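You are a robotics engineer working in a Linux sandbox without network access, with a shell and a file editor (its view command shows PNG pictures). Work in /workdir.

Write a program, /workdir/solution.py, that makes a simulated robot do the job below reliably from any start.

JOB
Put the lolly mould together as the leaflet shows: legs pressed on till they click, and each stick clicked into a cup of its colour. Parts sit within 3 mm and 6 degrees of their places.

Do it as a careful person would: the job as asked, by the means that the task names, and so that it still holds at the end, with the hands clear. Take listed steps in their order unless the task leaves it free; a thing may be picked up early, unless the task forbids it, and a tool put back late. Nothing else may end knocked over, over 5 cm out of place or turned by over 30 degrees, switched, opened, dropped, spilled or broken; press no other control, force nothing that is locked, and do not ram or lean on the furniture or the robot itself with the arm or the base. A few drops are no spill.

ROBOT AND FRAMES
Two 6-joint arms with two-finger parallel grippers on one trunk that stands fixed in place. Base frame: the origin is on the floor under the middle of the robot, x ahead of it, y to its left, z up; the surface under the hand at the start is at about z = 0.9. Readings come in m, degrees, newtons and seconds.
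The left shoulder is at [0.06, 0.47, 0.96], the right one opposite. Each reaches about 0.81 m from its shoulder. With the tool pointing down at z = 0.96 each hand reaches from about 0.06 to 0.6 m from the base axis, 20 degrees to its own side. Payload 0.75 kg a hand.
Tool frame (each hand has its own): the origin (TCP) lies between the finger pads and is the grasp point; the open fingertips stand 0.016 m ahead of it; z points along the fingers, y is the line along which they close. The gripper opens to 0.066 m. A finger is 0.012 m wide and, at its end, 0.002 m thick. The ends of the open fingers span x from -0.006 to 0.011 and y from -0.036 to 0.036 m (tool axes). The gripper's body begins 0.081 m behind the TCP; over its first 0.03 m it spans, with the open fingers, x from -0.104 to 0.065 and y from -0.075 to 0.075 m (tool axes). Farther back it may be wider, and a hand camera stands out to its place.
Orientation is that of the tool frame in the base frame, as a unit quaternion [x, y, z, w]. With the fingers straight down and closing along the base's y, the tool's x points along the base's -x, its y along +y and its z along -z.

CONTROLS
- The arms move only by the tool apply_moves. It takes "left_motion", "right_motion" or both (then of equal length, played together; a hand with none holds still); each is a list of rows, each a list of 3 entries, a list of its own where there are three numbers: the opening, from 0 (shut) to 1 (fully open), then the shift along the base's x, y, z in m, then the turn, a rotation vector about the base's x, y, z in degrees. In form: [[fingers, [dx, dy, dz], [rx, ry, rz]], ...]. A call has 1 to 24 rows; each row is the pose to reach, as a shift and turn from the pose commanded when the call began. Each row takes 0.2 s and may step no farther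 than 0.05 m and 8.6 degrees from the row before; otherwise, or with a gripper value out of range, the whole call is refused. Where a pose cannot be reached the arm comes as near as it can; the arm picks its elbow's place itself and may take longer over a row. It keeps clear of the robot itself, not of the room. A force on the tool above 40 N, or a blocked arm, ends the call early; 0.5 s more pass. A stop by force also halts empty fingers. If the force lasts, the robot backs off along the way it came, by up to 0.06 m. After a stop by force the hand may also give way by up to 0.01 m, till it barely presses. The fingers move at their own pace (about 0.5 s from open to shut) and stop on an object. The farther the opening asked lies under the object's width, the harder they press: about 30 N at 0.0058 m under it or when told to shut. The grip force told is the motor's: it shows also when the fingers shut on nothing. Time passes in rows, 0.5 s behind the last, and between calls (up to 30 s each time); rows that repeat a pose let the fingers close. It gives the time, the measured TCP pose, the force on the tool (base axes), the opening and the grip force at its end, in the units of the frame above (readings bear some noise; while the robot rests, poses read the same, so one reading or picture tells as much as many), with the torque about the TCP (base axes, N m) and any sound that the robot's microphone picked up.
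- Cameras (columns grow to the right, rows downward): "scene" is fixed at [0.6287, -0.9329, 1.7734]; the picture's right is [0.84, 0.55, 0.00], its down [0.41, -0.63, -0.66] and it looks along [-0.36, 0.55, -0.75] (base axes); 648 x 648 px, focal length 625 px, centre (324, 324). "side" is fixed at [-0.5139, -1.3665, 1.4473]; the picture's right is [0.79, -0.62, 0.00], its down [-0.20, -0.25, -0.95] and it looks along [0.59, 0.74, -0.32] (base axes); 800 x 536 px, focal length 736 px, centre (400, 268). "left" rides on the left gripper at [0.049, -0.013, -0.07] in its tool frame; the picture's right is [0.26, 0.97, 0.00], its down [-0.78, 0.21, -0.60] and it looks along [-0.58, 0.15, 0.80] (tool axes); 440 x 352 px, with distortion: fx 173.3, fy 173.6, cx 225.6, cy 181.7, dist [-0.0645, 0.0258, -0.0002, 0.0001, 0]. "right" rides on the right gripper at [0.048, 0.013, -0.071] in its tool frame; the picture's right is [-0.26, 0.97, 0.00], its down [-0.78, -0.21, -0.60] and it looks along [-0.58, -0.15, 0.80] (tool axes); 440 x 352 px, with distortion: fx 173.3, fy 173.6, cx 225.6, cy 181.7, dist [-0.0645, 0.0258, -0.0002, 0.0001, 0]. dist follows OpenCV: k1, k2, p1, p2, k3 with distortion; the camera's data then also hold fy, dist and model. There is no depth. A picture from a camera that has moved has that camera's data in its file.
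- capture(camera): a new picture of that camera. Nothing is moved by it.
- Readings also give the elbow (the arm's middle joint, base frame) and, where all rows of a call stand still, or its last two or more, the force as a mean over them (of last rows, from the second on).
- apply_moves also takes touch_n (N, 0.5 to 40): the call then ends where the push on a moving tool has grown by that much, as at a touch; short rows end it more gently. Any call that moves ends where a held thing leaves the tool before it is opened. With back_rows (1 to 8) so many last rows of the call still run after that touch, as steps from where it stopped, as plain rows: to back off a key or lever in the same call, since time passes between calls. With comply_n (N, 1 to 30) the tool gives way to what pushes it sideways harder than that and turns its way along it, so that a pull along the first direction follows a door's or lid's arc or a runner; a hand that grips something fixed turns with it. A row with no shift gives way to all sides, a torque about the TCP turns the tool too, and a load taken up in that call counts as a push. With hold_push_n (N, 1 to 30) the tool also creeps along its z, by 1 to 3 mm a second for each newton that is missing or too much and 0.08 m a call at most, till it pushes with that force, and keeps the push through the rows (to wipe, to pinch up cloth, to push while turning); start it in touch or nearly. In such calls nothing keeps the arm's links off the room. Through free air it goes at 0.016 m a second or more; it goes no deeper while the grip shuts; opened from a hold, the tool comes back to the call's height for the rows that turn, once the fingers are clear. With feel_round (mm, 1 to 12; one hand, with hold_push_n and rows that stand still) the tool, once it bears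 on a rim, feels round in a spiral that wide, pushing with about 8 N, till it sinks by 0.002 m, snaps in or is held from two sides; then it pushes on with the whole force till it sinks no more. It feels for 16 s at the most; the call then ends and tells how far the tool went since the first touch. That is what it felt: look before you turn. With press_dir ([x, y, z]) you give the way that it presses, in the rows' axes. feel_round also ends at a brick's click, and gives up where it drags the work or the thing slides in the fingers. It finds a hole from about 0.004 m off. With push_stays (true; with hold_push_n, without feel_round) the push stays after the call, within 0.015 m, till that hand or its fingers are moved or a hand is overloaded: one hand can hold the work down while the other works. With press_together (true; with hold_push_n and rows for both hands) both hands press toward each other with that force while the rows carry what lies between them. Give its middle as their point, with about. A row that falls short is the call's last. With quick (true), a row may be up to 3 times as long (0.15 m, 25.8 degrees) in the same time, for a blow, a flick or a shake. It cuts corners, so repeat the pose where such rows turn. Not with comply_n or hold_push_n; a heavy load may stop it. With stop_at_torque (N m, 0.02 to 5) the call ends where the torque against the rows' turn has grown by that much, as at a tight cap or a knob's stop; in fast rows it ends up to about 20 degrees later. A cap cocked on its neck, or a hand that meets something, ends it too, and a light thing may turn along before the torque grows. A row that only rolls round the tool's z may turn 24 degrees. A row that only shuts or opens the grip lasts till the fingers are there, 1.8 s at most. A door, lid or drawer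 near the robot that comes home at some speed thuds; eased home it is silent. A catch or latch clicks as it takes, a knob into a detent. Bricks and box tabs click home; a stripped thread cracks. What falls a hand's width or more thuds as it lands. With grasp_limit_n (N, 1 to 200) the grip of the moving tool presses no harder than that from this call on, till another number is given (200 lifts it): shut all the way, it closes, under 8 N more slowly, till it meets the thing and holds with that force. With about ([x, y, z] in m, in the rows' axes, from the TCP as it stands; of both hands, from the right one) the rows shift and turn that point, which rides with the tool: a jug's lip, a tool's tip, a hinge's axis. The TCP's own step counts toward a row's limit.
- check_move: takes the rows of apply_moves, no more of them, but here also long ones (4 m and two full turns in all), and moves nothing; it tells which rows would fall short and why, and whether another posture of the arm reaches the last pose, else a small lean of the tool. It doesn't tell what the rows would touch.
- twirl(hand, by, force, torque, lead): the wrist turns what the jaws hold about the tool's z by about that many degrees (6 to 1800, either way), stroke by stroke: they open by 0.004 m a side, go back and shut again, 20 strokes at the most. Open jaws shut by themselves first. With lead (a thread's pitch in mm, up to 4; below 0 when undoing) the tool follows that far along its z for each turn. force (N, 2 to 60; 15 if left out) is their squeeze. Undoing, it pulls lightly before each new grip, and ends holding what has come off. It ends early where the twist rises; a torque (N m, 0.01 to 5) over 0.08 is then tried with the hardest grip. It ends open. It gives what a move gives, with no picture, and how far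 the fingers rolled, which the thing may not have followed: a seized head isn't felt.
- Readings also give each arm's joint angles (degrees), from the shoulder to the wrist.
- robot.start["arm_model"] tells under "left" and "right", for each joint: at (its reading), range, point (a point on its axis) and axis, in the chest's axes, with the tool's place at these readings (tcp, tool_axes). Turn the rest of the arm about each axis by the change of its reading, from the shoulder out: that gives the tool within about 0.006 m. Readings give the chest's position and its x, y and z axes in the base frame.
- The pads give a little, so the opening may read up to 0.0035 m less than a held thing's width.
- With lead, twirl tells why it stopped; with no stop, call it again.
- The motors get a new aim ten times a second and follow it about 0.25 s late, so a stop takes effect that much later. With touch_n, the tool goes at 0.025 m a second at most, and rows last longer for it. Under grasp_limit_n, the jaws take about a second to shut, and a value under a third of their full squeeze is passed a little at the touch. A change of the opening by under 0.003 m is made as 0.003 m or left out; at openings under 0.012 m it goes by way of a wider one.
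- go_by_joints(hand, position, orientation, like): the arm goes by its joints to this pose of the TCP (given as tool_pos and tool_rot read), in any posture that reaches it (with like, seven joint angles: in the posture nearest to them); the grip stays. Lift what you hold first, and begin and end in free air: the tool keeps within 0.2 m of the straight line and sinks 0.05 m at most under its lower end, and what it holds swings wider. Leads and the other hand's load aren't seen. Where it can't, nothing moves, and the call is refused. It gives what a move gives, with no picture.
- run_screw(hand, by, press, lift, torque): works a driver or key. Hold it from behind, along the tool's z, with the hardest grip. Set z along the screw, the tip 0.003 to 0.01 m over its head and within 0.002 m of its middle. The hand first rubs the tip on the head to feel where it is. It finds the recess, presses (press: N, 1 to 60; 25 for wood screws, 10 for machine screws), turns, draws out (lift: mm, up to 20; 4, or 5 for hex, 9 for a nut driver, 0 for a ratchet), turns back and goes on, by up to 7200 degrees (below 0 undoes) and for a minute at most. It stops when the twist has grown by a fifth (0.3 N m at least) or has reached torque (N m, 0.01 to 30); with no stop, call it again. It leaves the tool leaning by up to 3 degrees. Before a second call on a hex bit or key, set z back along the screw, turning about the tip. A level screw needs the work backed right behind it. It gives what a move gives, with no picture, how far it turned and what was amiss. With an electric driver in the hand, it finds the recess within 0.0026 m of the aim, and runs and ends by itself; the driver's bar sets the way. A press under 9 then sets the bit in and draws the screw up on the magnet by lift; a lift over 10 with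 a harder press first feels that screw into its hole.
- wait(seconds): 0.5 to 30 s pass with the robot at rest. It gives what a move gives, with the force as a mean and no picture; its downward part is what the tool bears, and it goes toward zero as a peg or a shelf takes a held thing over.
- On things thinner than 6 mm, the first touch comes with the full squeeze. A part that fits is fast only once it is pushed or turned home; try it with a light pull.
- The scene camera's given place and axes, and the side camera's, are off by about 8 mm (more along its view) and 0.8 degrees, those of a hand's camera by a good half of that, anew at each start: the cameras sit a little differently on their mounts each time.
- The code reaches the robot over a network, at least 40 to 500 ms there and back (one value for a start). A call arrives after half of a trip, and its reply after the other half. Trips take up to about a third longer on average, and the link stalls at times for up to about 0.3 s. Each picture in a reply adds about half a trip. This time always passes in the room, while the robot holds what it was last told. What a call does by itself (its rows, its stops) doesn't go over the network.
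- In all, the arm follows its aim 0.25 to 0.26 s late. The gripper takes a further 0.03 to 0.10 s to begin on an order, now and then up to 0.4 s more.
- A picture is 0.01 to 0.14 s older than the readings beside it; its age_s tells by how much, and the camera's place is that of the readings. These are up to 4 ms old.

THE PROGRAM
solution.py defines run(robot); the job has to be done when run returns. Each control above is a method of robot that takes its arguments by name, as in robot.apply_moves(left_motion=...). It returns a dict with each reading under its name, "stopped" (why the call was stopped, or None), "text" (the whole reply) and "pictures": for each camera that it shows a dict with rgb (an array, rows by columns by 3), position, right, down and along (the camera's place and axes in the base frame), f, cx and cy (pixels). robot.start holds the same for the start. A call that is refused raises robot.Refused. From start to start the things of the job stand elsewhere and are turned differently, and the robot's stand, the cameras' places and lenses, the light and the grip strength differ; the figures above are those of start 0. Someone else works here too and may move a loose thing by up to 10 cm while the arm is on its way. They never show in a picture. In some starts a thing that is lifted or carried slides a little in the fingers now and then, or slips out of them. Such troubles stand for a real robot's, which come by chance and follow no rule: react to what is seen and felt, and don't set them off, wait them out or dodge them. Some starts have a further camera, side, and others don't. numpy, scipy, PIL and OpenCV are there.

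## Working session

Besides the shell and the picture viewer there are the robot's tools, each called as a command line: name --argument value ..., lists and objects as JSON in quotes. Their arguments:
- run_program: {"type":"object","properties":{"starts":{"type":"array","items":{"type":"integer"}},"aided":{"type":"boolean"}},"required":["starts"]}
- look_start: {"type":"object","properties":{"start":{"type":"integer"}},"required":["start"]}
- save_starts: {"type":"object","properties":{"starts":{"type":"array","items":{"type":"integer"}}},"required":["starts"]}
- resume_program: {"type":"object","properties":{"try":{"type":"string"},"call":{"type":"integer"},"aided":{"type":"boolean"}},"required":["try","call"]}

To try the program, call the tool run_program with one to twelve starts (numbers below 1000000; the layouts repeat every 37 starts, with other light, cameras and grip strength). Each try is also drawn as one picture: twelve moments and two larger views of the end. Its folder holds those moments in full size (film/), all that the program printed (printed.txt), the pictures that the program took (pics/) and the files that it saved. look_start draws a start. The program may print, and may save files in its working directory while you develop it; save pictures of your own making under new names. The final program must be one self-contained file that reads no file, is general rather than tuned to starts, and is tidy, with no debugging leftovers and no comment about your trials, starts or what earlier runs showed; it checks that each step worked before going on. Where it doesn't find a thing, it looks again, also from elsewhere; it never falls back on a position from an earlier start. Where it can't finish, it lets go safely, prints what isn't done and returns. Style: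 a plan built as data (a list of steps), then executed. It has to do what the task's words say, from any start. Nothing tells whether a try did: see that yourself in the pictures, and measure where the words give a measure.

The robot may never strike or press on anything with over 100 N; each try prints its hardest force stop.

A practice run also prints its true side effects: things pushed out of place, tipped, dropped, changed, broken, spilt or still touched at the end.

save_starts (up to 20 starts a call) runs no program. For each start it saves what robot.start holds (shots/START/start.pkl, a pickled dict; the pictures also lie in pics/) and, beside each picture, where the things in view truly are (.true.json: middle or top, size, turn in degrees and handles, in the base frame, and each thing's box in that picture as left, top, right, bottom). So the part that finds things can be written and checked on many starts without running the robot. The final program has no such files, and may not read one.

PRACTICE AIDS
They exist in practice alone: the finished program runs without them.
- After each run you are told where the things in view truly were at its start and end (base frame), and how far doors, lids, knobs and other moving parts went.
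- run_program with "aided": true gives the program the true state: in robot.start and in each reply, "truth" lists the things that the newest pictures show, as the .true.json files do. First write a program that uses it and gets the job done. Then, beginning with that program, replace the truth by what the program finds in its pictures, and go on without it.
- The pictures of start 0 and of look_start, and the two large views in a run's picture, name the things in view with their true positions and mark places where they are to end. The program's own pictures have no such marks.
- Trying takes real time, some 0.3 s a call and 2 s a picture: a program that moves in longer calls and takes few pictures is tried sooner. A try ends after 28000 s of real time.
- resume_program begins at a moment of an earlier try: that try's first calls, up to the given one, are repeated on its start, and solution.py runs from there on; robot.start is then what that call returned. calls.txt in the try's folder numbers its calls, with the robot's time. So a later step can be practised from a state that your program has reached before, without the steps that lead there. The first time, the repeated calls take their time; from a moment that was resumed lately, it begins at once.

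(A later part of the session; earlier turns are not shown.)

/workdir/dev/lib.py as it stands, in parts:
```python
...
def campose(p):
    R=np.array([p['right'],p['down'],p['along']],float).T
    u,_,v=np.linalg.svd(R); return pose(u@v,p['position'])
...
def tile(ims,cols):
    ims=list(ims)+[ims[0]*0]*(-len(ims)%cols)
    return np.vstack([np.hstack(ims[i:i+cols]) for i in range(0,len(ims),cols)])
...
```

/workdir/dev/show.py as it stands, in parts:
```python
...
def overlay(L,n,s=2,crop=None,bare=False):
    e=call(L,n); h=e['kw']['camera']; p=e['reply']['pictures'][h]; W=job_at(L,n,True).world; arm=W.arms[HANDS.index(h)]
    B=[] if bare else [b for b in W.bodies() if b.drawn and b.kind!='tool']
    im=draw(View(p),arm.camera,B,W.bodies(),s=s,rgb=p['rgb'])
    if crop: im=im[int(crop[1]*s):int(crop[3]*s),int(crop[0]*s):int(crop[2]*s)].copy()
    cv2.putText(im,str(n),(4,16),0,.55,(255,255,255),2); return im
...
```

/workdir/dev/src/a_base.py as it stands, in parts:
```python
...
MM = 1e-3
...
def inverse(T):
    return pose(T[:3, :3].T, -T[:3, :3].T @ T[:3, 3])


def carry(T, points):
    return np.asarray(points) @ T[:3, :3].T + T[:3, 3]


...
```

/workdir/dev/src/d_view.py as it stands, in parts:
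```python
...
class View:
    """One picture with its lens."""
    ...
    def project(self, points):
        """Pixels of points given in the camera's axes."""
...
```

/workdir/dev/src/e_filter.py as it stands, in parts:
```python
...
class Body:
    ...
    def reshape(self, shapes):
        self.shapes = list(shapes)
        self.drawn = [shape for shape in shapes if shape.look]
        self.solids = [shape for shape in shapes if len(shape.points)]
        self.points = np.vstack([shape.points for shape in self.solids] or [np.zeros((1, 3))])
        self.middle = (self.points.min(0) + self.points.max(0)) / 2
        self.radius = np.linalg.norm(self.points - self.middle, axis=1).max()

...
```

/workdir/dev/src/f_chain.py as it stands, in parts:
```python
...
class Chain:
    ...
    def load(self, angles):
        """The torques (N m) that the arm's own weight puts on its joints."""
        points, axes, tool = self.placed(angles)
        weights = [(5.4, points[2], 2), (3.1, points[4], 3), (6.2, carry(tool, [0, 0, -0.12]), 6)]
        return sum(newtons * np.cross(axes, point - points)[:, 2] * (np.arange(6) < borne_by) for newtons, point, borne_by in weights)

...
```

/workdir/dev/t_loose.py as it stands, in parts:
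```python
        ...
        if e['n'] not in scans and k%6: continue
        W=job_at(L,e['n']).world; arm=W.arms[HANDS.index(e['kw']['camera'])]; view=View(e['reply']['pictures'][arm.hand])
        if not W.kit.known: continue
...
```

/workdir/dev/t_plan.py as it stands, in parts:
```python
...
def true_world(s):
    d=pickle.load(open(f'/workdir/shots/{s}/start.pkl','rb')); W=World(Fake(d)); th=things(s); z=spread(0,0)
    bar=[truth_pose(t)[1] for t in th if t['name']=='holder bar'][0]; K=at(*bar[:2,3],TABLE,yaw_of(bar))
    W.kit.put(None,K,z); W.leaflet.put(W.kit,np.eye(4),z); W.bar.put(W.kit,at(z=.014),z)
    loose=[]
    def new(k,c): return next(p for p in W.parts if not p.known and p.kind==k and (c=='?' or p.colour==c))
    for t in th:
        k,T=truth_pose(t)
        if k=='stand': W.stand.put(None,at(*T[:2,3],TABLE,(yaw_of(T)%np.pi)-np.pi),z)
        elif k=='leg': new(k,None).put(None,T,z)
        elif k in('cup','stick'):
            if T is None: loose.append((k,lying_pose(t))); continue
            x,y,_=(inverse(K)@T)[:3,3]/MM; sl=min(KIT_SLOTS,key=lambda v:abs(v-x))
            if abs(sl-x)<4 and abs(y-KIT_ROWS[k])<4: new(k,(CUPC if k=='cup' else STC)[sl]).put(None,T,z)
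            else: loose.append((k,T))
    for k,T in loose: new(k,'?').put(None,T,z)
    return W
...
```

```bash
cd /workdir/dev; cat /tmp/l1.txt /tmp/l2.txt | sed 's/_start//' | awk '{ok=($7<9 && $9<15 && $9>-15)?"T":"F"; print ok,$0}' | sed 's/ vis / v/;s/ fill / f/;s/ spill / s/;s/ score / q/;s/ hits / h/;s/ count /\//' > /tmp/l.txt; grep ^F /tmp/l.txt | cut -c3-; echo; grep -c ^T /tmp/l.txt
```

```text
00951 3 pink cup prop d 62 dt 133 kit -153 58 58 dist 370 v0.53 f1.00 s0.02 q0.84 h16/19 hue -7 sat 0.47
00951 3 pink stick flat d 15 dt 108 kit -162 67 42 dist 390 v0.41 f0.97 s0.00 q0.88 h15/20 hue -7 sat 0.47
00951 3 yellow cup prop d 14 dt 97 kit -97 133 37 dist 390 v0.94 f0.93 s0.00 q0.95 h21/22 hue 40 sat 0.77
00951 3 teal cup prop d 45 dt 124 kit 78 166 31 dist 377 v0.30 f0.57 s0.07 q0.86 h19/24 hue 164 sat 0.43
00951 5 yellow stick flat d 533 dt 73 kit 521 443 17 dist 603 v1.00 f0.52 s0.00 q0.73 h16/23 hue 33 sat 0.68
00951 7 pink stick flat d 16 dt 105 kit -163 68 42 dist 307 v0.35 f1.00 s0.00 q0.88 h21/34 hue -8 sat 0.52
00951 7 yellow cup flat d 19 dt 2 kit 146 117 60 dist 260 v0.46 f0.83 s0.00 q0.79 h22/29 hue 42 sat 0.69
00951 26 yellow stick flat d 35 dt 108 kit -67 89 42 dist 265 v0.51 f1.00 s0.09 q0.87 h13/43 hue 42 sat 0.79
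00951 80 yellow cup flat d 293 dt 83 kit -317 365 15 dist 926 v1.00 f0.37 s0.00 q0.85 h17/20 hue 34 sat 0.67
00951 80 yellow stick flat d 342 dt 107 kit -318 361 21 dist 925 v1.00 f0.39 s0.00 q0.80 h20/25 hue 34 sat 0.67
00951 98 yellow cup prop d 5 dt 146 kit 150 122 41 dist 224 v0.35 f1.00 s0.00 q1.00 h18/18 hue 41 sat 0.75
00951 122 yellow stick flat d 43 dt 111 kit -81 106 42 dist 323 v0.47 f0.65 s0.00 q0.74 h17/38 hue 0 sat 0.00
00951 250 yellow cup flat d 706 dt 82 kit -292 467 17 dist 832 v1.00 f0.76 s0.00 q0.90 h19/22 hue 39 sat 0.65
00951 250 yellow cup prop d 624 dt 100 kit -232 413 32 dist 750 v1.00 f0.73 s0.00 q0.90 h19/22 hue 39 sat 0.65
00951 250 yellow stick prop d 393 dt -21 kit -260 451 17 dist 799 v1.00 f0.65 s0.02 q0.71 h20/31 hue 39 sat 0.65
00951 250 teal cup prop d 246 dt 110 kit 76 190 30 dist 385 v1.00 f0.99 s0.01 q0.83 h34/42 hue 159 sat 0.50
00951 250 teal stick flat d 17 dt -35 kit 66 203 17 dist 404 v0.92 f0.87 s0.00 q0.81 h29/41 hue 159 sat 0.50
00951 271 yellow cup flat d 411 dt 83 kit 731 406 16 dist 688 v1.00 f0.63 s0.00 q0.71 h17/24 hue 36 sat 0.73
00951 271 yellow stick flat d 597 dt 109 kit 738 410 23 dist 694 v1.00 f0.77 s0.00 q0.79 h15/25 hue 36 sat 0.73
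00951 321 yellow cup flat d 703 dt 85 kit -300 469 15 dist 598 v1.00 f0.62 s0.02 q0.68 h15/23 hue 42 sat 0.65
00951 340 yellow cup flat d 419 dt 82 kit 726 420 16 dist 565 v1.00 f0.56 s0.00 q0.81 h17/21 hue 34 sat 0.83
00951 340 yellow cup prop d 423 dt 99 kit 732 422 26 dist 567 v1.00 f0.79 s0.00 q1.00 h22/22 hue 34 sat 0.83
00951 340 yellow stick prop d 234 dt 85 kit 501 285 23 dist 357 v0.40 f0.63 s0.00 q0.76 h19/28 hue 41 sat 0.64
00951 376 yellow cup prop d 176 dt 138 kit 488 240 49 dist 247 v1.00 f0.65 s0.07 q0.59 h38/67 hue 43 sat 0.68
00951 376 yellow cup prop d 353 dt 123 kit 519 417 38 dist 401 v1.00 f0.68 s0.00 q0.80 h32/40 hue 33 sat 0.69
00951 376 yellow stick flat d 388 dt 74 kit 523 442 19 dist 433 v1.00 f0.61 s0.00 q0.73 h22/31 hue 33 sat 0.69
00951 376 yellow stick prop d 382 dt 76 kit 523 437 23 dist 426 v1.00 f0.60 s0.00 q0.67 h20/31 hue 33 sat 0.69
00951 380 yellow cup flat d 450 dt 78 kit 724 456 16 dist 572 v1.00 f0.70 s0.00 q0.91 h21/23 hue 34 sat 0.84
00951 380 yellow stick flat d 424 dt 108 kit 717 425 22 dist 542 v1.00 f0.72 s0.00 q0.79 h23/33 hue 34 sat 0.84
00951 384 yellow cup flat d 414 dt 79 kit 530 475 16 dist 499 v1.00 f0.58 s0.00 q0.74 h17/23 hue 33 sat 0.70
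00951 384 yellow cup prop d 361 dt 125 kit 522 424 38 dist 443 v1.00 f0.68 s0.00 q0.84 h27/32 hue 33 sat 0.70
00951 392 yellow cup prop d 197 dt 129 kit 490 260 35 dist 363 v1.00 f0.81 s0.03 q0.75 h33/45 hue 43 sat 0.67
00951 392 yellow cup flat d 397 dt 79 kit 526 457 16 dist 537 v1.00 f0.56 s0.00 q0.77 h17/22 hue 33 sat 0.69
00951 392 yellow cup prop d 353 dt 120 kit 525 416 35 dist 491 v1.00 f0.66 s0.00 q0.85 h28/33 hue 33 sat 0.69
00951 411 yellow cup flat d 411 dt 83 kit 521 472 16 dist 551 v1.00 f0.49 s0.00 q0.00 h0/24 hue 33 sat 0.69
00951 413 yellow cup prop d 195 dt 137 kit 494 257 35 dist 191 v1.00 f0.86 s0.24 q0.73 h52/89 hue 44 sat 0.73
00951 413 yellow cup prop d 433 dt 103 kit 746 425 25 dist 425 v1.00 f0.91 s0.00 q0.74 h23/36 hue 34 sat 0.86
00951 421 yellow cup flat d 185 dt 83 kit 472 243 15 dist 386 v0.58 f0.36 s0.01 q0.69 h18/27 hue 42 sat 0.66
00951 421 yellow cup prop d 197 dt 118 kit 489 260 40 dist 386 v1.00 f0.56 s0.00 q0.64 h27/42 hue 42 sat 0.66
00951 421 yellow cup prop d 442 dt 104 kit 724 446 13 dist 618 v1.00 f0.68 s0.00 q0.83 h20/24 hue 34 sat 0.80
00951 421 yellow stick flat d 458 dt 71 kit 727 458 19 dist 626 v1.00 f0.51 s0.00 q0.88 h14/20 hue 34 sat 0.80
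00951 421 yellow cup prop d 348 dt 121 kit 521 412 38 dist 522 v1.00 f0.51 s0.00 q0.75 h21/28 hue 34 sat 0.69
00951 421 yellow stick prop d 406 dt 74 kit 523 461 15 dist 577 v1.00 f0.51 s0.00 q0.74 h17/23 hue 34 sat 0.69
00951 425 yellow cup flat d 399 dt 78 kit 530 460 16 dist 587 v1.00 f0.62 s0.00 q0.88 h15/17 hue 33 sat 0.69
00951 427 yellow stick flat d 238 dt 109 kit 516 288 22 dist 479 v1.00 f0.43 s0.12 q0.73 h24/36 hue 42 sat 0.65
00951 441 yellow cup flat d 473 dt 79 kit 776 452 16 dist 420 v1.00 f0.84 s0.00 q0.62 h15/25 hue 35 sat 0.89
00951 441 yellow cup prop d 433 dt 98 kit 750 421 19 dist 382 v1.00 f0.88 s0.00 q0.69 h27/40 hue 35 sat 0.89
00951 445 yellow stick flat d 258 dt 72 kit 496 308 18 dist 455 v0.75 f0.40 s0.00 q0.82 h18/26 hue 40 sat 0.68
00951 449 yellow cup flat d 264 dt 81 kit 448 330 16 dist 456 v1.00 f0.58 s0.04 q0.73 h19/28 hue 41 sat 0.65
00951 449 yellow cup prop d 258 dt 120 kit 443 327 24 dist 449 v1.00 f0.56 s0.00 q0.71 h22/32 hue 42 sat 0.64
00951 449 yellow cup prop d 404 dt 115 kit 711 413 31 dist 576 v1.00 f0.81 s0.00 q0.85 h22/26 hue 34 sat 0.80
00951 449 yellow stick flat d 454 dt 71 kit 733 450 19 dist 620 v1.00 f0.67 s0.00 q0.89 h16/21 hue 34 sat 0.80
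00951 449 yellow cup prop d 362 dt 105 kit 529 423 23 dist 538 v1.00 f0.59 s0.00 q0.57 h16/28 hue 33 sat 0.70
00951 458 yellow cup flat d 685 dt 85 kit -276 472 15 dist 621 v1.00 f0.51 s0.22 q0.80 h16/22 hue 42 sat 0.65
00951 458 yellow cup prop d 680 dt 112 kit -288 447 26 dist 608 v0.98 f0.66 s0.46 q0.73 h16/23 hue 43 sat 0.65
00966 2 yellow cup flat d 12 dt 1 kit 232 83 39 dist 402 v0.83 f0.96 s0.00 q0.91 h21/23 hue 38 sat 0.80
00966 2 yellow cup prop d 12 dt 2 kit 231 83 40 dist 401 v0.82 f0.97 s0.00 q0.96 h23/24 hue 38 sat 0.80
00966 2 yellow cup prop d 338 dt 120 kit -319 413 37 dist 616 v1.00 f0.60 s0.28 q0.83 h20/24 hue 39 sat 0.64
00966 8 yellow cup flat d 378 dt 85 kit -332 451 15 dist 557 v1.00 f0.54 s0.09 q0.86 h18/23 hue 39 sat 0.65
00966 10 yellow cup prop d 12 dt 126 kit 233 80 49 dist 251 v0.78 f0.99 s0.01 q0.85 h29/35 hue 41 sat 0.77
00966 10 yellow cup prop d 295 dt 128 kit 477 248 40 dist 395 v1.00 f0.53 s0.00 q0.82 h33/40 hue 46 sat 0.65
00966 10 yellow stick prop d 474 dt 72 kit 504 293 18 dist 451 v1.00 f0.44 s0.04 q0.65 h17/26 hue 46 sat 0.65
00966 10 yellow cup prop d 428 dt 118 kit 487 429 30 dist 545 v1.00 f0.51 s0.00 q0.00 h0/26 hue 34 sat 0.65
00966 15 yellow cup flat d 383 dt 81 kit -298 475 16 dist 786 v1.00 f0.50 s0.23 q0.76 h16/21 hue 40 sat 0.63
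00966 15 yellow cup flat d 280 dt 83 kit -349 316 15 dist 730 v0.89 f0.40 s0.00 q1.00 h18/18 hue 36 sat 0.66
00966 15 yellow stick flat d 356 dt 71 kit -355 350 18 dist 752 v1.00 f0.62 s0.00 q0.84 h16/19 hue 36 sat 0.66
00966 46 yellow cup flat d 35 dt 83 kit 207 87 15 dist 230 v0.55 f1.00 s0.02 q0.87 h20/31 hue 40 sat 0.83
00966 46 yellow cup prop d 12 dt 4 kit 242 81 45 dist 184 v0.62 f1.00 s0.00 q0.88 h28/32 hue 40 sat 0.83
00966 85 pink cup prop d 49 dt 142 kit -2 159 34 dist 164 v0.00 f0.00 s7.00 q0.75 h30/49 hue -4 sat 0.50
00966 85 yellow cup prop d 268 dt 110 kit 404 288 30 dist 537 v1.00 f0.63 s0.00 q0.93 h26/28 hue 41 sat 0.71
00960 2 pink cup prop d 17 dt 122 kit -30 132 52 dist 353 v1.00 f1.00 s0.07 q0.93 h25/43 hue -17 sat 0.48
00960 2 pink stick prop d 86 dt 155 kit -35 142 53 dist 360 v0.93 f0.99 s0.13 q0.81 h17/52 hue -17 sat 0.48
00960 2 pink cup flat d 13 dt 1 kit 31 129 39 dist 359 v0.74 f0.99 s0.00 q0.86 h18/26 hue -17 sat 0.48
00960 2 pink cup prop d 15 dt 18 kit 30 120 56 dist 339 v0.93 f0.98 s0.00 q0.94 h29/34 hue -17 sat 0.48
00960 2 pink stick flat d 132 dt 69 kit 30 188 17 dist 415 v1.00 f0.99 s0.24 q0.88 h14/33 hue -16 sat 0.49
00960 2 pink stick prop d 114 dt 106 kit 40 168 23 dist 397 v1.00 f1.00 s0.21 q0.75 h15/45 hue -17 sat 0.49
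00960 2 pink cup prop d 82 dt 141 kit 84 58 66 dist 301 v0.51 f1.00 s0.02 q0.58 h15/31 hue -17 sat 0.42
00960 2 pink stick flat d 19 dt 110 kit -160 69 42 dist 364 v0.34 f0.86 s0.00 q1.00 h15/21 hue -17 sat 0.44
00960 2 pink stick prop d 19 dt 100 kit -159 68 39 dist 365 v0.39 f0.74 s0.00 q0.70 h14/24 hue -17 sat 0.44
00960 2 teal stick prop d 119 dt 5 kit -61 -57 60 dist 264 v1.00 f0.72 s0.00 q0.67 h16/36 hue 179 sat 0.61
00960 4 yellow stick flat d 525 dt 73 kit 498 455 17 dist 598 v1.00 f0.53 s0.00 q0.73 h16/23 hue 36 sat 0.65
00960 6 pink cup flat d 20 dt 3 kit 32 110 59 dist 233 v0.90 f0.95 s0.00 q0.79 h34/47 hue -17 sat 0.47
00960 6 pink stick flat d 19 dt 106 kit -163 69 42 dist 303 v0.41 f1.00 s0.00 q0.77 h17/37 hue -17 sat 0.51
00960 26 pink stick flat d 45 dt 77 kit -138 97 36 dist 251 v0.79 f0.99 s0.31 q0.82 h31/50 hue -16 sat 0.46
00960 60 pink cup prop d 56 dt 163 kit -172 66 53 dist 262 v0.77 f0.95 s0.08 q0.56 h10/30 hue -16 sat 0.50
00960 60 pink stick flat d 20 dt 109 kit -162 69 41 dist 264 v1.00 f1.00 s0.33 q0.76 h26/73 hue -17 sat 0.50
00960 150 yellow cup prop d 306 dt 106 kit -364 333 25 dist 689 v1.00 f0.46 s0.00 q0.82 h18/22 hue 36 sat 0.66
00960 150 yellow stick flat d 368 dt 71 kit -369 349 18 dist 701 v1.00 f0.43 s0.00 q0.80 h16/21 hue 36 sat 0.66
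00960 150 yellow stick prop d 361 dt 71 kit -362 346 19 dist 693 v1.00 f0.44 s0.00 q0.86 h19/23 hue 36 sat 0.66
00960 178 yellow cup flat d 377 dt 86 kit -313 455 16 dist 766 v1.00 f0.36 s0.00 q0.77 h17/22 hue 40 sat 0.62
00960 178 yellow cup flat d 302 dt 83 kit -364 326 15 dist 727 v0.77 f0.43 s0.00 q1.00 h17/17 hue 36 sat 0.66
00960 178 yellow stick flat d 372 dt 71 kit -365 357 18 dist 745 v1.00 f0.59 s0.00 q0.84 h16/19 hue 36 sat 0.66
00960 247 pink cup prop d 28 dt 145 kit -136 92 46 dist 139 v0.82 f1.00 s2.00 q0.81 h69/117 hue -17 sat 0.49
00960 247 pink stick prop d 53 dt 70 kit -156 93 13 dist 164 v0.19 f1.00 s0.57 q1.00 h12/24 hue -16 sat 0.51
00960 273 pink stick flat d 161 dt 107 kit -301 87 21 dist 514 v0.93 f0.83 s0.37 q0.88 h14/26 hue -9 sat 0.50
00960 273 yellow stick flat d 371 dt 73 kit -271 406 18 dist 633 v1.00 f0.32 s0.20 q0.80 h16/21 hue 40 sat 0.62
00960 273 yellow stick flat d 364 dt 71 kit -358 352 18 dist 668 v1.00 f0.55 s0.00 q0.84 h16/19 hue 37 sat 0.65
00960 304 pink cup prop d 752 dt 52 kit -392 127 30 dist 553 v1.00 f1.00 s0.21 q0.79 h15/27 hue -10 sat 0.52
00960 304 pink stick flat d 210 dt 79 kit -348 105 17 dist 509 v1.00 f0.99 s0.73 q0.90 h18/28 hue -10 sat 0.52
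00973 3 pink cup prop d 15 dt 11 kit 38 185 52 dist 328 v1.00 f0.96 s0.00 q0.89 h33/39 hue -6 sat 0.54
00973 3 pink stick flat d 170 dt 110 kit 34 220 21 dist 373 v1.00 f0.98 s0.00 q0.73 h16/53 hue -6 sat 0.54
00973 3 pink stick prop d 160 dt 46 kit 28 211 43 dist 351 v1.00 f0.99 s0.10 q0.94 h16/33 hue -6 sat 0.55
00973 3 yellow cup prop d 175 dt 112 kit 429 120 18 dist 485 v0.69 f0.73 s0.03 q0.60 h12/23 hue 41 sat 0.76
00973 3 yellow cup prop d 21 dt 157 kit 154 119 63 dist 296 v0.51 f0.98 s0.08 q0.69 h20/29 hue 41 sat 0.71
00973 3 yellow stick prop d 95 dt 170 kit 152 123 72 dist 289 v0.32 f0.91 s0.00 q0.78 h14/24 hue 41 sat 0.70
00973 3 yellow cup prop d 19 dt 128 kit -92 118 60 dist 330 v0.24 f0.98 s0.01 q0.89 h16/19 hue 41 sat 0.69
00973 3 teal cup prop d 12 dt 105 kit -151 120 51 dist 370 v0.70 f0.97 s0.00 q0.84 h16/19 hue 164 sat 0.53
00973 7 pink cup flat d 11 dt 3 kit 36 190 40 dist 280 v1.00 f0.89 s0.00 q0.86 h38/47 hue -6 sat 0.55
00973 7 yellow cup flat d 20 dt 8 kit -80 116 59 dist 271 v0.70 f0.98 s0.00 q0.92 h23/28 hue 41 sat 0.78
00973 9 yellow cup flat d 16 dt 3 kit -90 114 59 dist 225 v1.00 f0.84 s0.00 q0.88 h42/49 hue 41 sat 0.82
00973 9 yellow cup flat d 382 dt 83 kit -324 455 14 dist 557 v1.00 f0.63 s0.09 q0.83 h20/25 hue 42 sat 0.65
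00973 19 pink cup flat d 275 dt 82 kit -320 331 14 dist 1059 v1.00 f0.86 s0.08 q0.89 h17/20 hue -3 sat 0.47
00973 19 pink stick flat d 336 dt 110 kit -327 340 21 dist 1067 v1.00 f0.92 s0.00 q0.82 h18/25 hue -3 sat 0.46
00973 19 teal cup flat d 11 dt 79 kit 248 101 34 dist 454 v1.00 f0.92 s0.44 q0.94 h17/21 hue 163 sat 0.52
00973 53 teal cup flat d 34 dt 82 kit 240 118 16 dist 244 v0.98 f1.00 s0.50 q0.87 h48/67 hue 166 sat 0.57
00973 53 teal cup prop d 9 dt 1 kit 260 96 41 dist 206 v0.93 f1.00 s0.00 q0.93 h39/42 hue 168 sat 0.57
00973 81 pink cup flat d 160 dt 1 kit -140 274 38 dist 795 v1.00 f0.37 s0.00 q0.84 h16/20 hue -1 sat 0.47
00973 93 pink stick flat d 194 dt 108 kit 80 248 21 dist 232 v1.00 f1.00 s1.66 q0.77 h17/84 hue -6 sat 0.59
00973 93 pink stick prop d 189 dt 110 kit 77 243 25 dist 225 v1.00 f1.00 s1.54 q0.78 h18/88 hue -6 sat 0.59
00973 120 yellow cup flat d 326 dt 83 kit -367 361 16 dist 690 v1.00 f0.48 s0.00 q0.77 h17/22 hue 36 sat 0.65
00973 120 yellow stick flat d 361 dt 71 kit -356 352 18 dist 676 v1.00 f0.62 s0.00 q0.78 h14/19 hue 36 sat 0.65
00973 120 yellow cup flat d 355 dt 84 kit -286 444 16 dist 664 v1.00 f0.40 s0.00 q0.82 h18/23 hue 42 sat 0.62
00973 120 yellow stick flat d 407 dt 72 kit -266 445 18 dist 650 v1.00 f0.41 s0.24 q0.74 h17/23 hue 42 sat 0.62
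00973 141 yellow cup prop d 167 dt 142 kit 452 126 25 dist 300 v1.00 f1.00 s0.41 q0.85 h35/49 hue 42 sat 0.78
00973 141 yellow cup prop d 451 dt 117 kit 515 429 30 dist 539 v1.00 f0.73 s0.00 q0.63 h19/30 hue 37 sat 0.65
00973 141 yellow stick prop d 166 dt 1 kit 475 289 25 dist 420 v1.00 f0.41 s0.02 q0.76 h28/40 hue 49 sat 0.66
00973 141 yellow cup prop d 293 dt 105 kit -328 351 26 dist 980 v1.00 f0.44 s0.00 q1.00 h21/21 hue 35 sat 0.65
00973 141 yellow stick flat d 355 dt 107 kit -347 351 21 dist 998 v1.00 f0.46 s0.00 q0.88 h22/25 hue 35 sat 0.65
00973 141 yellow stick prop d 356 dt 106 kit -348 351 21 dist 999 v1.00 f0.46 s0.00 q0.92 h23/25 hue 35 sat 0.65
00973 181 yellow cup flat d 11 dt 4 kit -89 124 42 dist 174 v0.77 f0.98 s0.00 q0.87 h46/56 hue 40 sat 0.81
00973 181 yellow stick prop d 100 dt 131 kit -81 154 51 dist 190 v1.00 f0.97 s0.64 q0.83 h24/113 hue 40 sat 0.86
00973 181 yellow cup prop d 343 dt 105 kit -311 419 27 dist 467 v1.00 f0.72 s0.62 q0.81 h17/21 hue 42 sat 0.67
00973 233 yellow cup flat d 774 dt 87 kit -290 440 16 dist 664 v1.00 f0.40 s0.00 q1.00 h17/17 hue 42 sat 0.62
00973 233 yellow cup prop d 744 dt 97 kit -317 342 23 dist 624 v1.00 f0.54 s0.00 q0.96 h25/26 hue 37 sat 0.65
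00973 233 yellow stick flat d 364 dt 71 kit -347 359 18 dist 659 v1.00 f0.62 s0.00 q0.78 h14/19 hue 37 sat 0.65
00973 233 yellow stick prop d 365 dt 68 kit -348 360 17 dist 660 v1.00 f0.57 s0.00 q0.83 h15/19 hue 37 sat 0.65
00973 354 yellow cup prop d 714 dt 107 kit -228 422 30 dist 701 v0.94 f0.38 s0.00 q0.94 h16/17 hue 41 sat 0.62
00973 354 yellow stick flat d 585 dt 88 kit -251 432 21 dist 726 v0.85 f0.29 s0.00 q0.73 h16/22 hue 41 sat 0.62
00862 4 yellow stick flat d 277 dt -36 kit 512 174 17 dist 367 v1.00 f0.85 s0.06 q0.78 h21/38 hue 47 sat 0.74
00862 27 yellow cup flat d 240 dt 78 kit 320 4 17 dist 608 v1.00 f0.84 s0.00 q0.82 h18/23 hue 39 sat 0.80
00862 76 pink cup flat d 141 dt 84 kit -145 253 15 dist 729 v1.00 f1.00 s0.30 q0.95 h18/22 hue -14 sat 0.47
00862 76 pink stick flat d 199 dt 73 kit -145 251 17 dist 728 v0.99 f0.97 s0.34 q0.78 h14/28 hue -14 sat 0.47
00862 76 yellow cup flat d 252 dt 86 kit 305 -12 16 dist 274 v0.94 f0.67 s0.10 q0.67 h24/44 hue 46 sat 0.79
00862 97 yellow cup flat d 369 dt 83 kit 715 454 16 dist 574 v0.92 f0.58 s0.00 q0.00 h0/23 hue 43 sat 0.75
00862 97 yellow stick prop d 622 dt -22 kit 713 453 29 dist 570 v0.92 f0.54 s0.00 q0.75 h15/21 hue 43 sat 0.75
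00862 116 yellow stick flat d 366 dt 109 kit -329 373 21 dist 602 v0.88 f0.61 s0.00 q0.78 h14/23 hue 41 sat 0.65
00862 136 yellow cup prop d 125 dt 126 kit 339 -4 38 dist 225 v0.06 f1.00 s0.12 q0.84 h21/28 hue 50 sat 0.70
00862 136 yellow stick prop d 9 dt 14 kit 314 -16 28 dist 249 v0.28 f0.83 s0.00 q0.96 h25/27 hue 50 sat 0.70
00862 159 yellow stick flat d 349 dt 73 kit -316 360 17 dist 583 v0.90 f0.61 s0.00 q0.88 h15/18 hue 39 sat 0.70
00862 180 yellow cup prop d 239 dt 110 kit 437 310 26 dist 496 v1.00 f0.51 s0.00 q0.53 h18/34 hue 43 sat 0.70
00862 180 yellow stick prop d 358 dt -43 kit 458 306 18 dist 514 v1.00 f0.62 s0.00 q0.74 h17/23 hue 43 sat 0.70
00862 180 yellow stick flat d 495 dt 2 kit 567 403 23 dist 651 v1.00 f0.45 s0.00 q0.66 h19/29 hue 38 sat 0.63
00862 180 yellow stick prop d 490 dt -40 kit 551 407 25 dist 639 v1.00 f0.56 s0.00 q0.76 h16/21 hue 38 sat 0.63
00862 202 yellow cup flat d 678 dt 81 kit -331 338 15 dist 627 v1.00 f0.44 s0.00 q0.91 h20/22 hue 36 sat 0.69
00862 202 yellow stick flat d 362 dt 107 kit -325 369 22 dist 638 v1.00 f0.68 s0.26 q0.73 h19/28 hue 37 sat 0.69
00862 318 yellow stick flat d 452 dt 107 kit 748 446 23 dist 640 v1.00 f0.73 s0.00 q0.71 h15/28 hue 42 sat 0.79
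00732 3 yellow cup prop d 53 dt 126 kit -112 164 43 dist 479 v1.00 f0.95 s0.25 q0.90 h19/24 hue 40 sat 0.79
00732 5 yellow stick flat d 521 dt -35 kit 498 449 17 dist 593 v1.00 f0.44 s0.00 q0.77 h17/23 hue 33 sat 0.66
00732 61 yellow cup flat d 658 dt 82 kit 703 477 15 dist 521 v1.00 f0.65 s0.00 q0.71 h20/28 hue 35 sat 0.81
00732 89 yellow stick flat d 396 dt 73 kit -316 417 17 dist 565 v1.00 f0.40 s0.07 q0.86 h18/22 hue 41 sat 0.62
00732 89 yellow stick prop d 401 dt 72 kit -316 423 15 dist 572 v1.00 f0.39 s0.07 q0.82 h18/22 hue 41 sat 0.62
00732 140 yellow cup prop d 246 dt 56 kit 336 -39 23 dist 250 v0.45 f0.74 s0.00 q0.43 h10/24 hue 38 sat 0.74
00732 161 yellow cup flat d 356 dt 81 kit -309 437 16 dist 832 v1.00 f0.45 s0.00 q0.85 h17/21 hue 39 sat 0.63
00732 312 yellow cup flat d 722 dt 80 kit -317 444 17 dist 811 v1.00 f0.39 s0.00 q0.76 h16/21 hue 39 sat 0.62
00732 338 yellow cup flat d 439 dt 84 kit 697 477 17 dist 526 v1.00 f0.57 s0.00 q0.86 h18/21 hue 35 sat 0.82
00732 338 yellow cup prop d 386 dt 117 kit 681 428 36 dist 472 v1.00 f0.71 s0.00 q0.77 h23/30 hue 35 sat 0.82
00732 338 yellow stick prop d 418 dt 97 kit 682 448 21 dist 495 v1.00 f0.54 s0.00 q0.68 h13/34 hue 35 sat 0.82
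00732 451 yellow cup prop d 411 dt 127 kit 715 427 41 dist 613 v1.00 f0.80 s0.00 q0.81 h21/26 hue 36 sat 0.84
00732 451 yellow stick prop d 408 dt 56 kit 703 424 33 dist 605 v1.00 f0.79 s0.00 q0.77 h17/25 hue 36 sat 0.84
00732 473 yellow cup flat d 223 dt 82 kit 364 289 16 dist 411 v1.00 f1.00 s0.08 q0.95 h21/38 hue 40 sat 0.82
00732 473 yellow stick flat d 255 dt 108 kit 362 315 23 dist 429 v1.00 f0.99 s0.56 q1.00 h14/40 hue 40 sat 0.79
00732 475 yellow cup flat d 792 dt 82 kit -421 398 16 dist 635 v1.00 f0.44 s0.00 q0.83 h20/24 hue 38 sat 0.68
00732 475 yellow stick flat d 492 dt 70 kit -405 377 18 dist 610 v1.00 f0.68 s0.05 q0.85 h17/21 hue 39 sat 0.68

51
```

```bash
cd /workdir/dev; grep ^T /tmp/l.txt | cut -c3- | sed 's/ kit / @/' ; python3 show.py 008_start62 4 s=2 c=1 >/dev/null
```

```text
00951 122 teal stick flat d 3 dt -0 @51 212 21 dist 328 v0.46 f0.91 s0.00 q0.80 h20/28 hue 159 sat 0.37
00951 250 teal cup flat d 5 dt 4 @247 7 42 dist 158 v1.00 f0.97 s0.00 q0.76 h58/76 hue 166 sat 0.55
00951 250 teal cup prop d 7 dt 5 @248 6 43 dist 157 v1.00 f0.97 s0.00 q0.78 h59/76 hue 166 sat 0.55
00951 250 teal stick prop d 8 dt -1 @47 217 19 dist 426 v1.00 f0.84 s0.00 q0.91 h31/36 hue 159 sat 0.50
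00951 319 teal stick flat d 4 dt -0 @52 211 20 dist 158 v1.00 f0.97 s0.00 q0.89 h102/117 hue 167 sat 0.52
00951 321 teal stick flat d 4 dt -0 @52 211 20 dist 266 v1.00 f0.93 s0.00 q0.86 h60/76 hue 165 sat 0.48
00966 4 yellow cup flat d 4 dt 1 @233 82 40 dist 334 v1.00 f1.00 s0.00 q0.92 h33/39 hue 41 sat 0.82
00966 6 yellow cup flat d 4 dt 2 @232 83 40 dist 307 v1.00 f0.98 s0.00 q0.87 h27/32 hue 38 sat 0.81
00966 10 yellow cup flat d 7 dt 1 @234 81 40 dist 259 v0.70 f0.97 s0.00 q0.92 h24/30 hue 41 sat 0.77
00966 12 pink stick flat d 4 dt 0 @4 177 21 dist 240 v0.81 f0.99 s0.00 q0.75 h43/60 hue -7 sat 0.50
00966 15 yellow cup flat d 6 dt 1 @232 79 42 dist 194 v1.00 f0.99 s0.00 q0.97 h59/61 hue 40 sat 0.82
00966 72 yellow cup flat d 5 dt 1 @230 79 42 dist 198 v0.73 f1.00 s0.00 q0.84 h27/32 hue 39 sat 0.83
00960 2 pink cup flat d 8 dt 1 @-30 123 39 dist 357 v0.75 f0.97 s0.00 q0.73 h16/24 hue -17 sat 0.47
00960 2 teal cup flat d 2 dt 1 @-58 -58 40 dist 283 v1.00 f0.81 s0.00 q0.90 h36/41 hue 179 sat 0.61
00960 2 teal cup prop d 5 dt 1 @-56 -59 44 dist 278 v1.00 f0.82 s0.00 q0.90 h36/41 hue 179 sat 0.61
00960 150 teal cup flat d 8 dt 1 @-64 -58 39 dist 368 v1.00 f1.00 s0.00 q0.92 h33/39 hue 174 sat 0.58
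00960 150 teal cup prop d 8 dt 8 @-63 -58 38 dist 367 v1.00 f1.00 s0.00 q0.94 h32/37 hue 174 sat 0.58
00960 178 teal cup flat d 3 dt 2 @157 2 47 dist 153 v1.00 f0.93 s0.00 q0.93 h70/77 hue 175 sat 0.60
00973 3 teal cup flat d 7 dt 1 @254 98 39 dist 350 v1.00 f0.65 s0.00 q0.92 h34/41 hue 166 sat 0.54
00973 3 teal cup prop d 7 dt 6 @255 99 41 dist 350 v1.00 f0.69 s0.00 q0.81 h29/40 hue 166 sat 0.54
00973 5 yellow stick flat d 7 dt 3 @457 128 20 dist 321 v1.00 f0.89 s0.00 q0.88 h56/67 hue 42 sat 0.69
00973 5 teal cup flat d 8 dt 5 @254 101 40 dist 316 v1.00 f1.00 s0.00 q0.84 h32/41 hue 173 sat 0.59
00973 81 yellow stick flat d 5 dt 1 @457 126 20 dist 242 v0.85 f1.00 s0.00 q0.86 h51/70 hue 42 sat 0.80
00973 93 pink cup flat d 8 dt 4 @38 186 40 dist 162 v0.90 f0.91 s0.00 q0.93 h56/61 hue -5 sat 0.56
00973 93 pink cup prop d 7 dt 4 @37 185 42 dist 161 v0.90 f0.91 s0.00 q0.93 h57/62 hue -5 sat 0.56
00973 141 yellow stick flat d 5 dt 2 @458 126 21 dist 302 v1.00 f0.99 s0.00 q0.77 h47/69 hue 42 sat 0.75
00973 141 yellow stick prop d 5 dt 1 @457 128 19 dist 304 v1.00 f0.99 s0.00 q0.77 h47/69 hue 42 sat 0.75
00973 181 yellow cup prop d 8 dt 7 @-90 120 47 dist 168 v0.85 f0.98 s0.00 q0.91 h49/57 hue 40 sat 0.81
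00862 4 yellow stick flat d 3 dt 1 @308 -15 21 dist 307 v0.82 f0.89 s0.00 q0.98 h43/46 hue 49 sat 0.70
00862 4 yellow cup flat d 5 dt 0 @505 154 39 dist 338 v0.86 f0.95 s0.00 q0.81 h21/28 hue 47 sat 0.74
00862 6 pink cup flat d 7 dt 3 @35 203 39 dist 308 v0.81 f1.00 s0.00 q0.85 h23/27 hue -6 sat 0.55
00862 27 yellow stick flat d 5 dt -2 @309 -14 22 dist 594 v1.00 f0.83 s0.00 q0.85 h29/37 hue 39 sat 0.80
00862 76 yellow stick flat d 5 dt 3 @307 -16 20 dist 272 v0.82 f0.93 s0.00 q0.93 h39/50 hue 47 sat 0.77
00862 136 yellow stick flat d 3 dt 0 @308 -16 21 dist 258 v0.33 f0.86 s0.00 q0.88 h21/26 hue 50 sat 0.70
00862 180 yellow stick flat d 4 dt 0 @307 -15 21 dist 340 v1.00 f0.85 s0.00 q0.84 h49/59 hue 40 sat 0.76
00862 180 yellow stick prop d 3 dt 0 @308 -16 21 dist 341 v1.00 f0.85 s0.00 q0.84 h49/59 hue 40 sat 0.76
00862 231 yellow stick flat d 5 dt -1 @267 -2 21 dist 142 v1.00 f0.89 s0.00 q0.96 h108/122 hue 49 sat 0.72
00862 231 yellow stick prop d 5 dt -2 @267 -2 21 dist 142 v1.00 f0.89 s0.00 q0.96 h108/122 hue 49 sat 0.72
00732 3 yellow stick flat d 2 dt 1 @302 -35 20 dist 363 v1.00 f0.87 s0.00 q0.83 h40/53 hue 42 sat 0.75
00732 3 yellow stick prop d 5 dt 1 @304 -33 16 dist 368 v1.00 f0.88 s0.00 q0.85 h40/51 hue 42 sat 0.75
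00732 5 yellow stick flat d 3 dt -1 @300 -33 20 dist 308 v1.00 f0.93 s0.00 q0.87 h53/68 hue 40 sat 0.72
00732 47 yellow stick flat d 2 dt -1 @301 -34 21 dist 324 v1.00 f0.89 s0.00 q0.94 h51/60 hue 40 sat 0.72
00732 53 yellow stick flat d 1 dt -1 @301 -34 21 dist 304 v0.71 f0.89 s0.00 q0.89 h32/43 hue 40 sat 0.72
00732 59 yellow stick flat d 2 dt -1 @301 -34 20 dist 305 v0.73 f0.85 s0.00 q0.89 h33/43 hue 40 sat 0.72
00732 65 yellow stick flat d 2 dt -1 @301 -34 21 dist 305 v0.62 f0.92 s0.00 q0.86 h30/41 hue 40 sat 0.72
00732 123 yellow stick flat d 2 dt 1 @301 -34 21 dist 262 v0.17 f0.85 s0.00 q0.85 h23/31 hue 41 sat 0.80
00732 161 pink cup flat d 3 dt 2 @243 -23 42 dist 148 v1.00 f0.98 s0.00 q0.89 h70/80 hue -7 sat 0.56
00732 161 yellow stick flat d 1 dt 1 @301 -35 21 dist 141 v0.18 f0.99 s0.00 q1.00 h37/37 hue 39 sat 0.75
00732 233 yellow stick flat d 1 dt -0 @301 -35 19 dist 280 v1.00 f0.90 s0.00 q0.92 h59/70 hue 39 sat 0.75
00732 233 yellow stick prop d 3 dt -0 @300 -35 18 dist 281 v1.00 f0.90 s0.00 q0.92 h59/70 hue 39 sat 0.75
00732 258 yellow stick flat d 1 dt -2 @302 -34 21 dist 225 v0.33 f0.80 s0.00 q0.97 h33/35 hue 39 sat 0.75
```

```bash
cd /workdir/dev; python3 - <<'E'
from t_bar import *
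ims=[]
for run,n in (('009_start51',3),('009_start51',7),('009_start60',2),('009_start60',6),('009_start73',3),('009_start73',7)):
    L=load(run); ims.append(overlay(L,n,1.6))
cv2.imwrite('/workdir/v/a.png',tile(ims,2))
E
```

```text
(no output)
```

View /workdir/v/a.png

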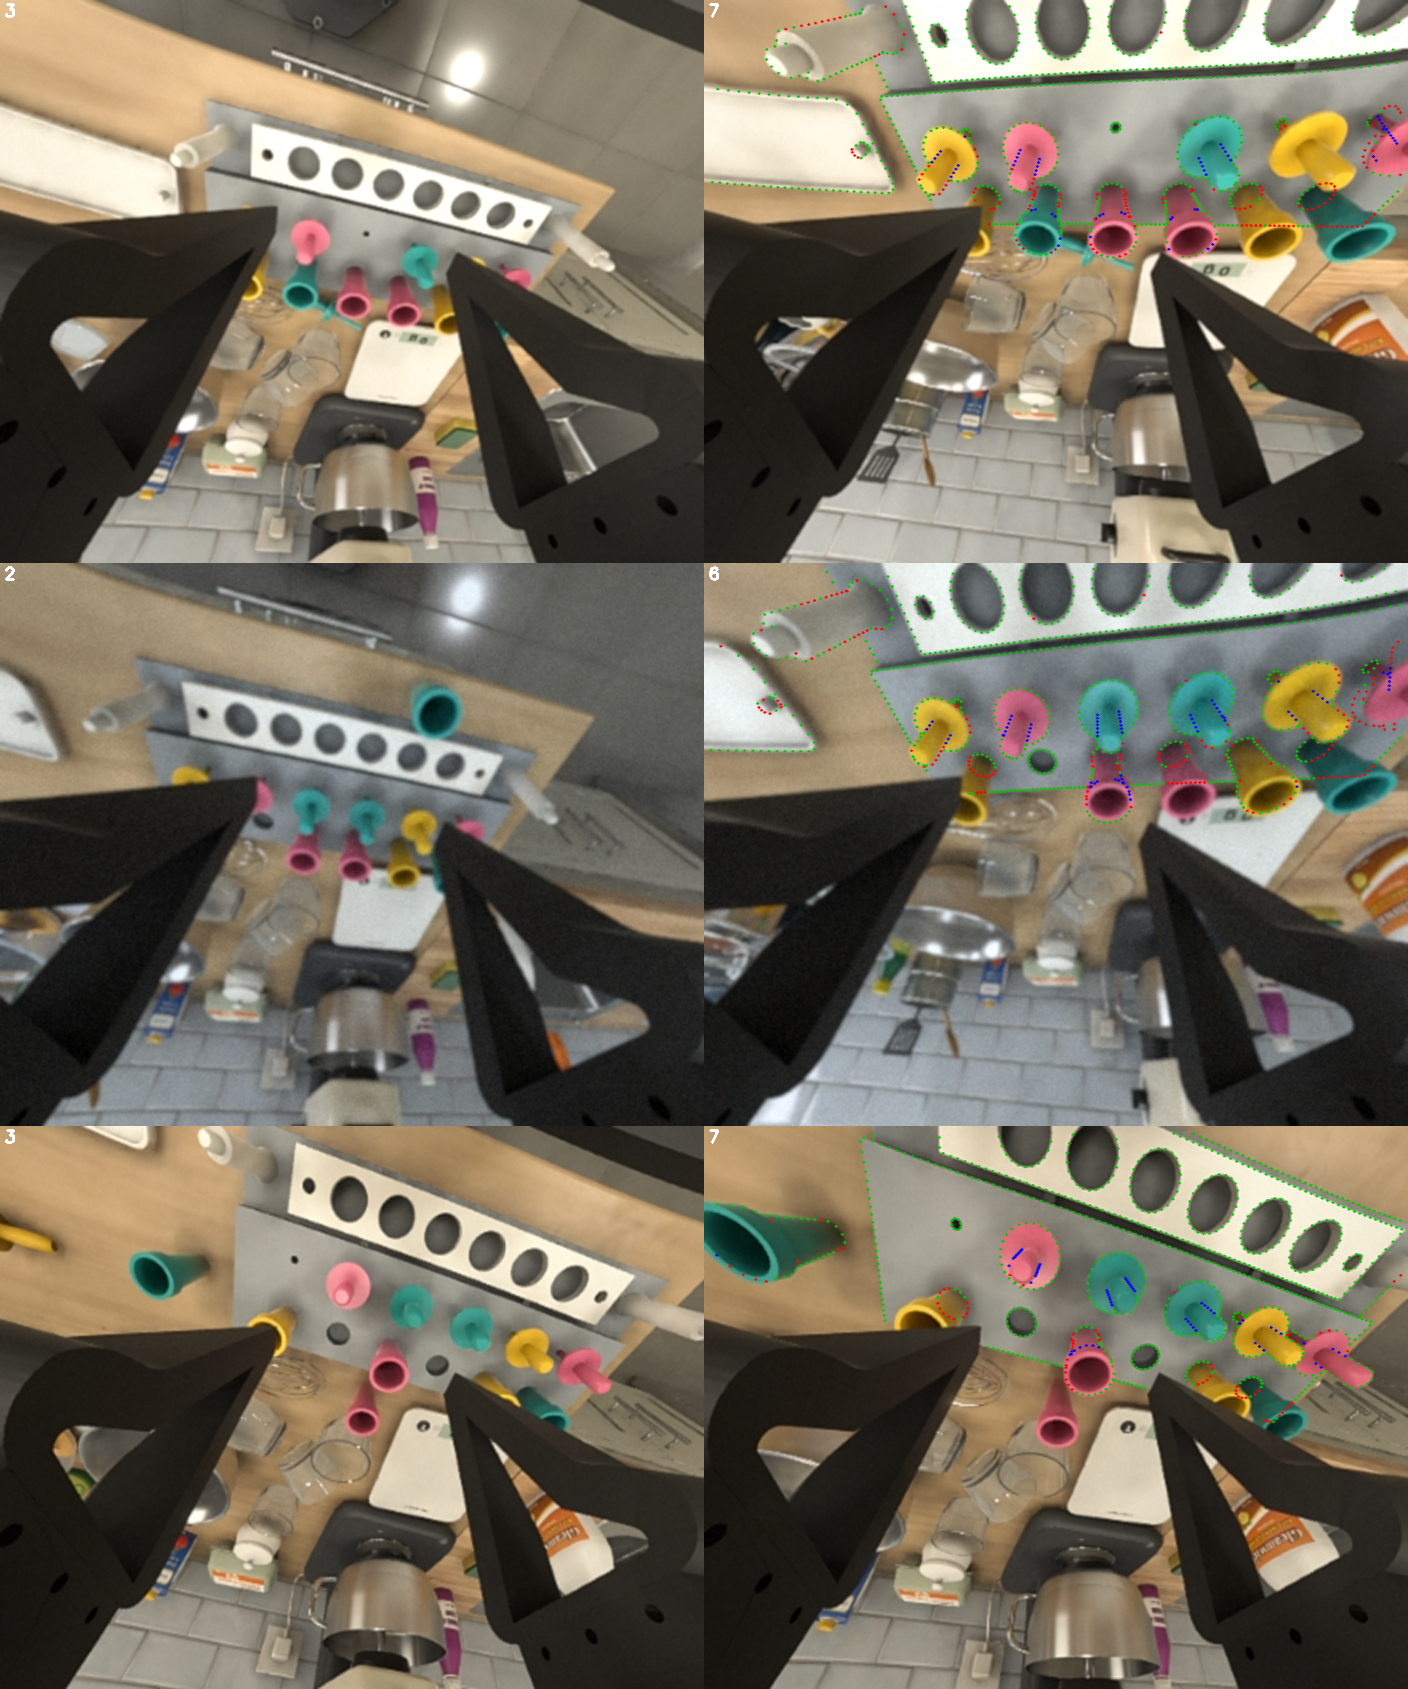

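```bash
cd /workdir/dev; cat > t_top2.py <<'E'
from t_plan import *
ims=[]
for s in map(int,sys.argv[1:]):
    d=pickle.load(open(f'/workdir/shots/{s}/start.pkl','rb')); W=true_world(s); K=W.kit.pose
    p=d['pictures']['scene']; v=View(p); C=campose(p)
    xs=np.arange(-380,760,1.25); ys=np.arange(420,-140,-1.25); X,Y=np.meshgrid(xs,ys)
    P=carry(inverse(C)@K,np.stack([X*MM,Y*MM,0*X],-1).reshape(-1,3)); px=v.project(P).reshape(*X.shape,2).astype(np.float32)
    im=cv2.remap(np.ascontiguousarray(p['rgb'][...,::-1]),px[...,0],px[...,1],cv2.INTER_CUBIC)
    for y in (0,100,200,300): cv2.line(im,(0,int((420-y)/1.25)),(im.shape[1],int((420-y)/1.25)),(0,0,255),1); cv2.putText(im,str(y),(2,int((420-y)/1.25)-2),0,.4,(0,0,255))
    for x in range(-200,701,200): cv2.line(im,(int((x+380)/1.25),0),(int((x+380)/1.25),im.shape[0]),(0,0,255),1); cv2.putText(im,str(x),(int((x+380)/1.25)+2,im.shape[0]-4),0,.4,(0,0,255))
    cv2.putText(im,str(s),(40,20),0,.6,(255,255,0),2); ims.append(im)
cv2.imwrite('/workdir/v/a.png',tile(ims,2))
E
python3 t_top2.py 14 13 29 26 25 32
```

```text
(no output)
```

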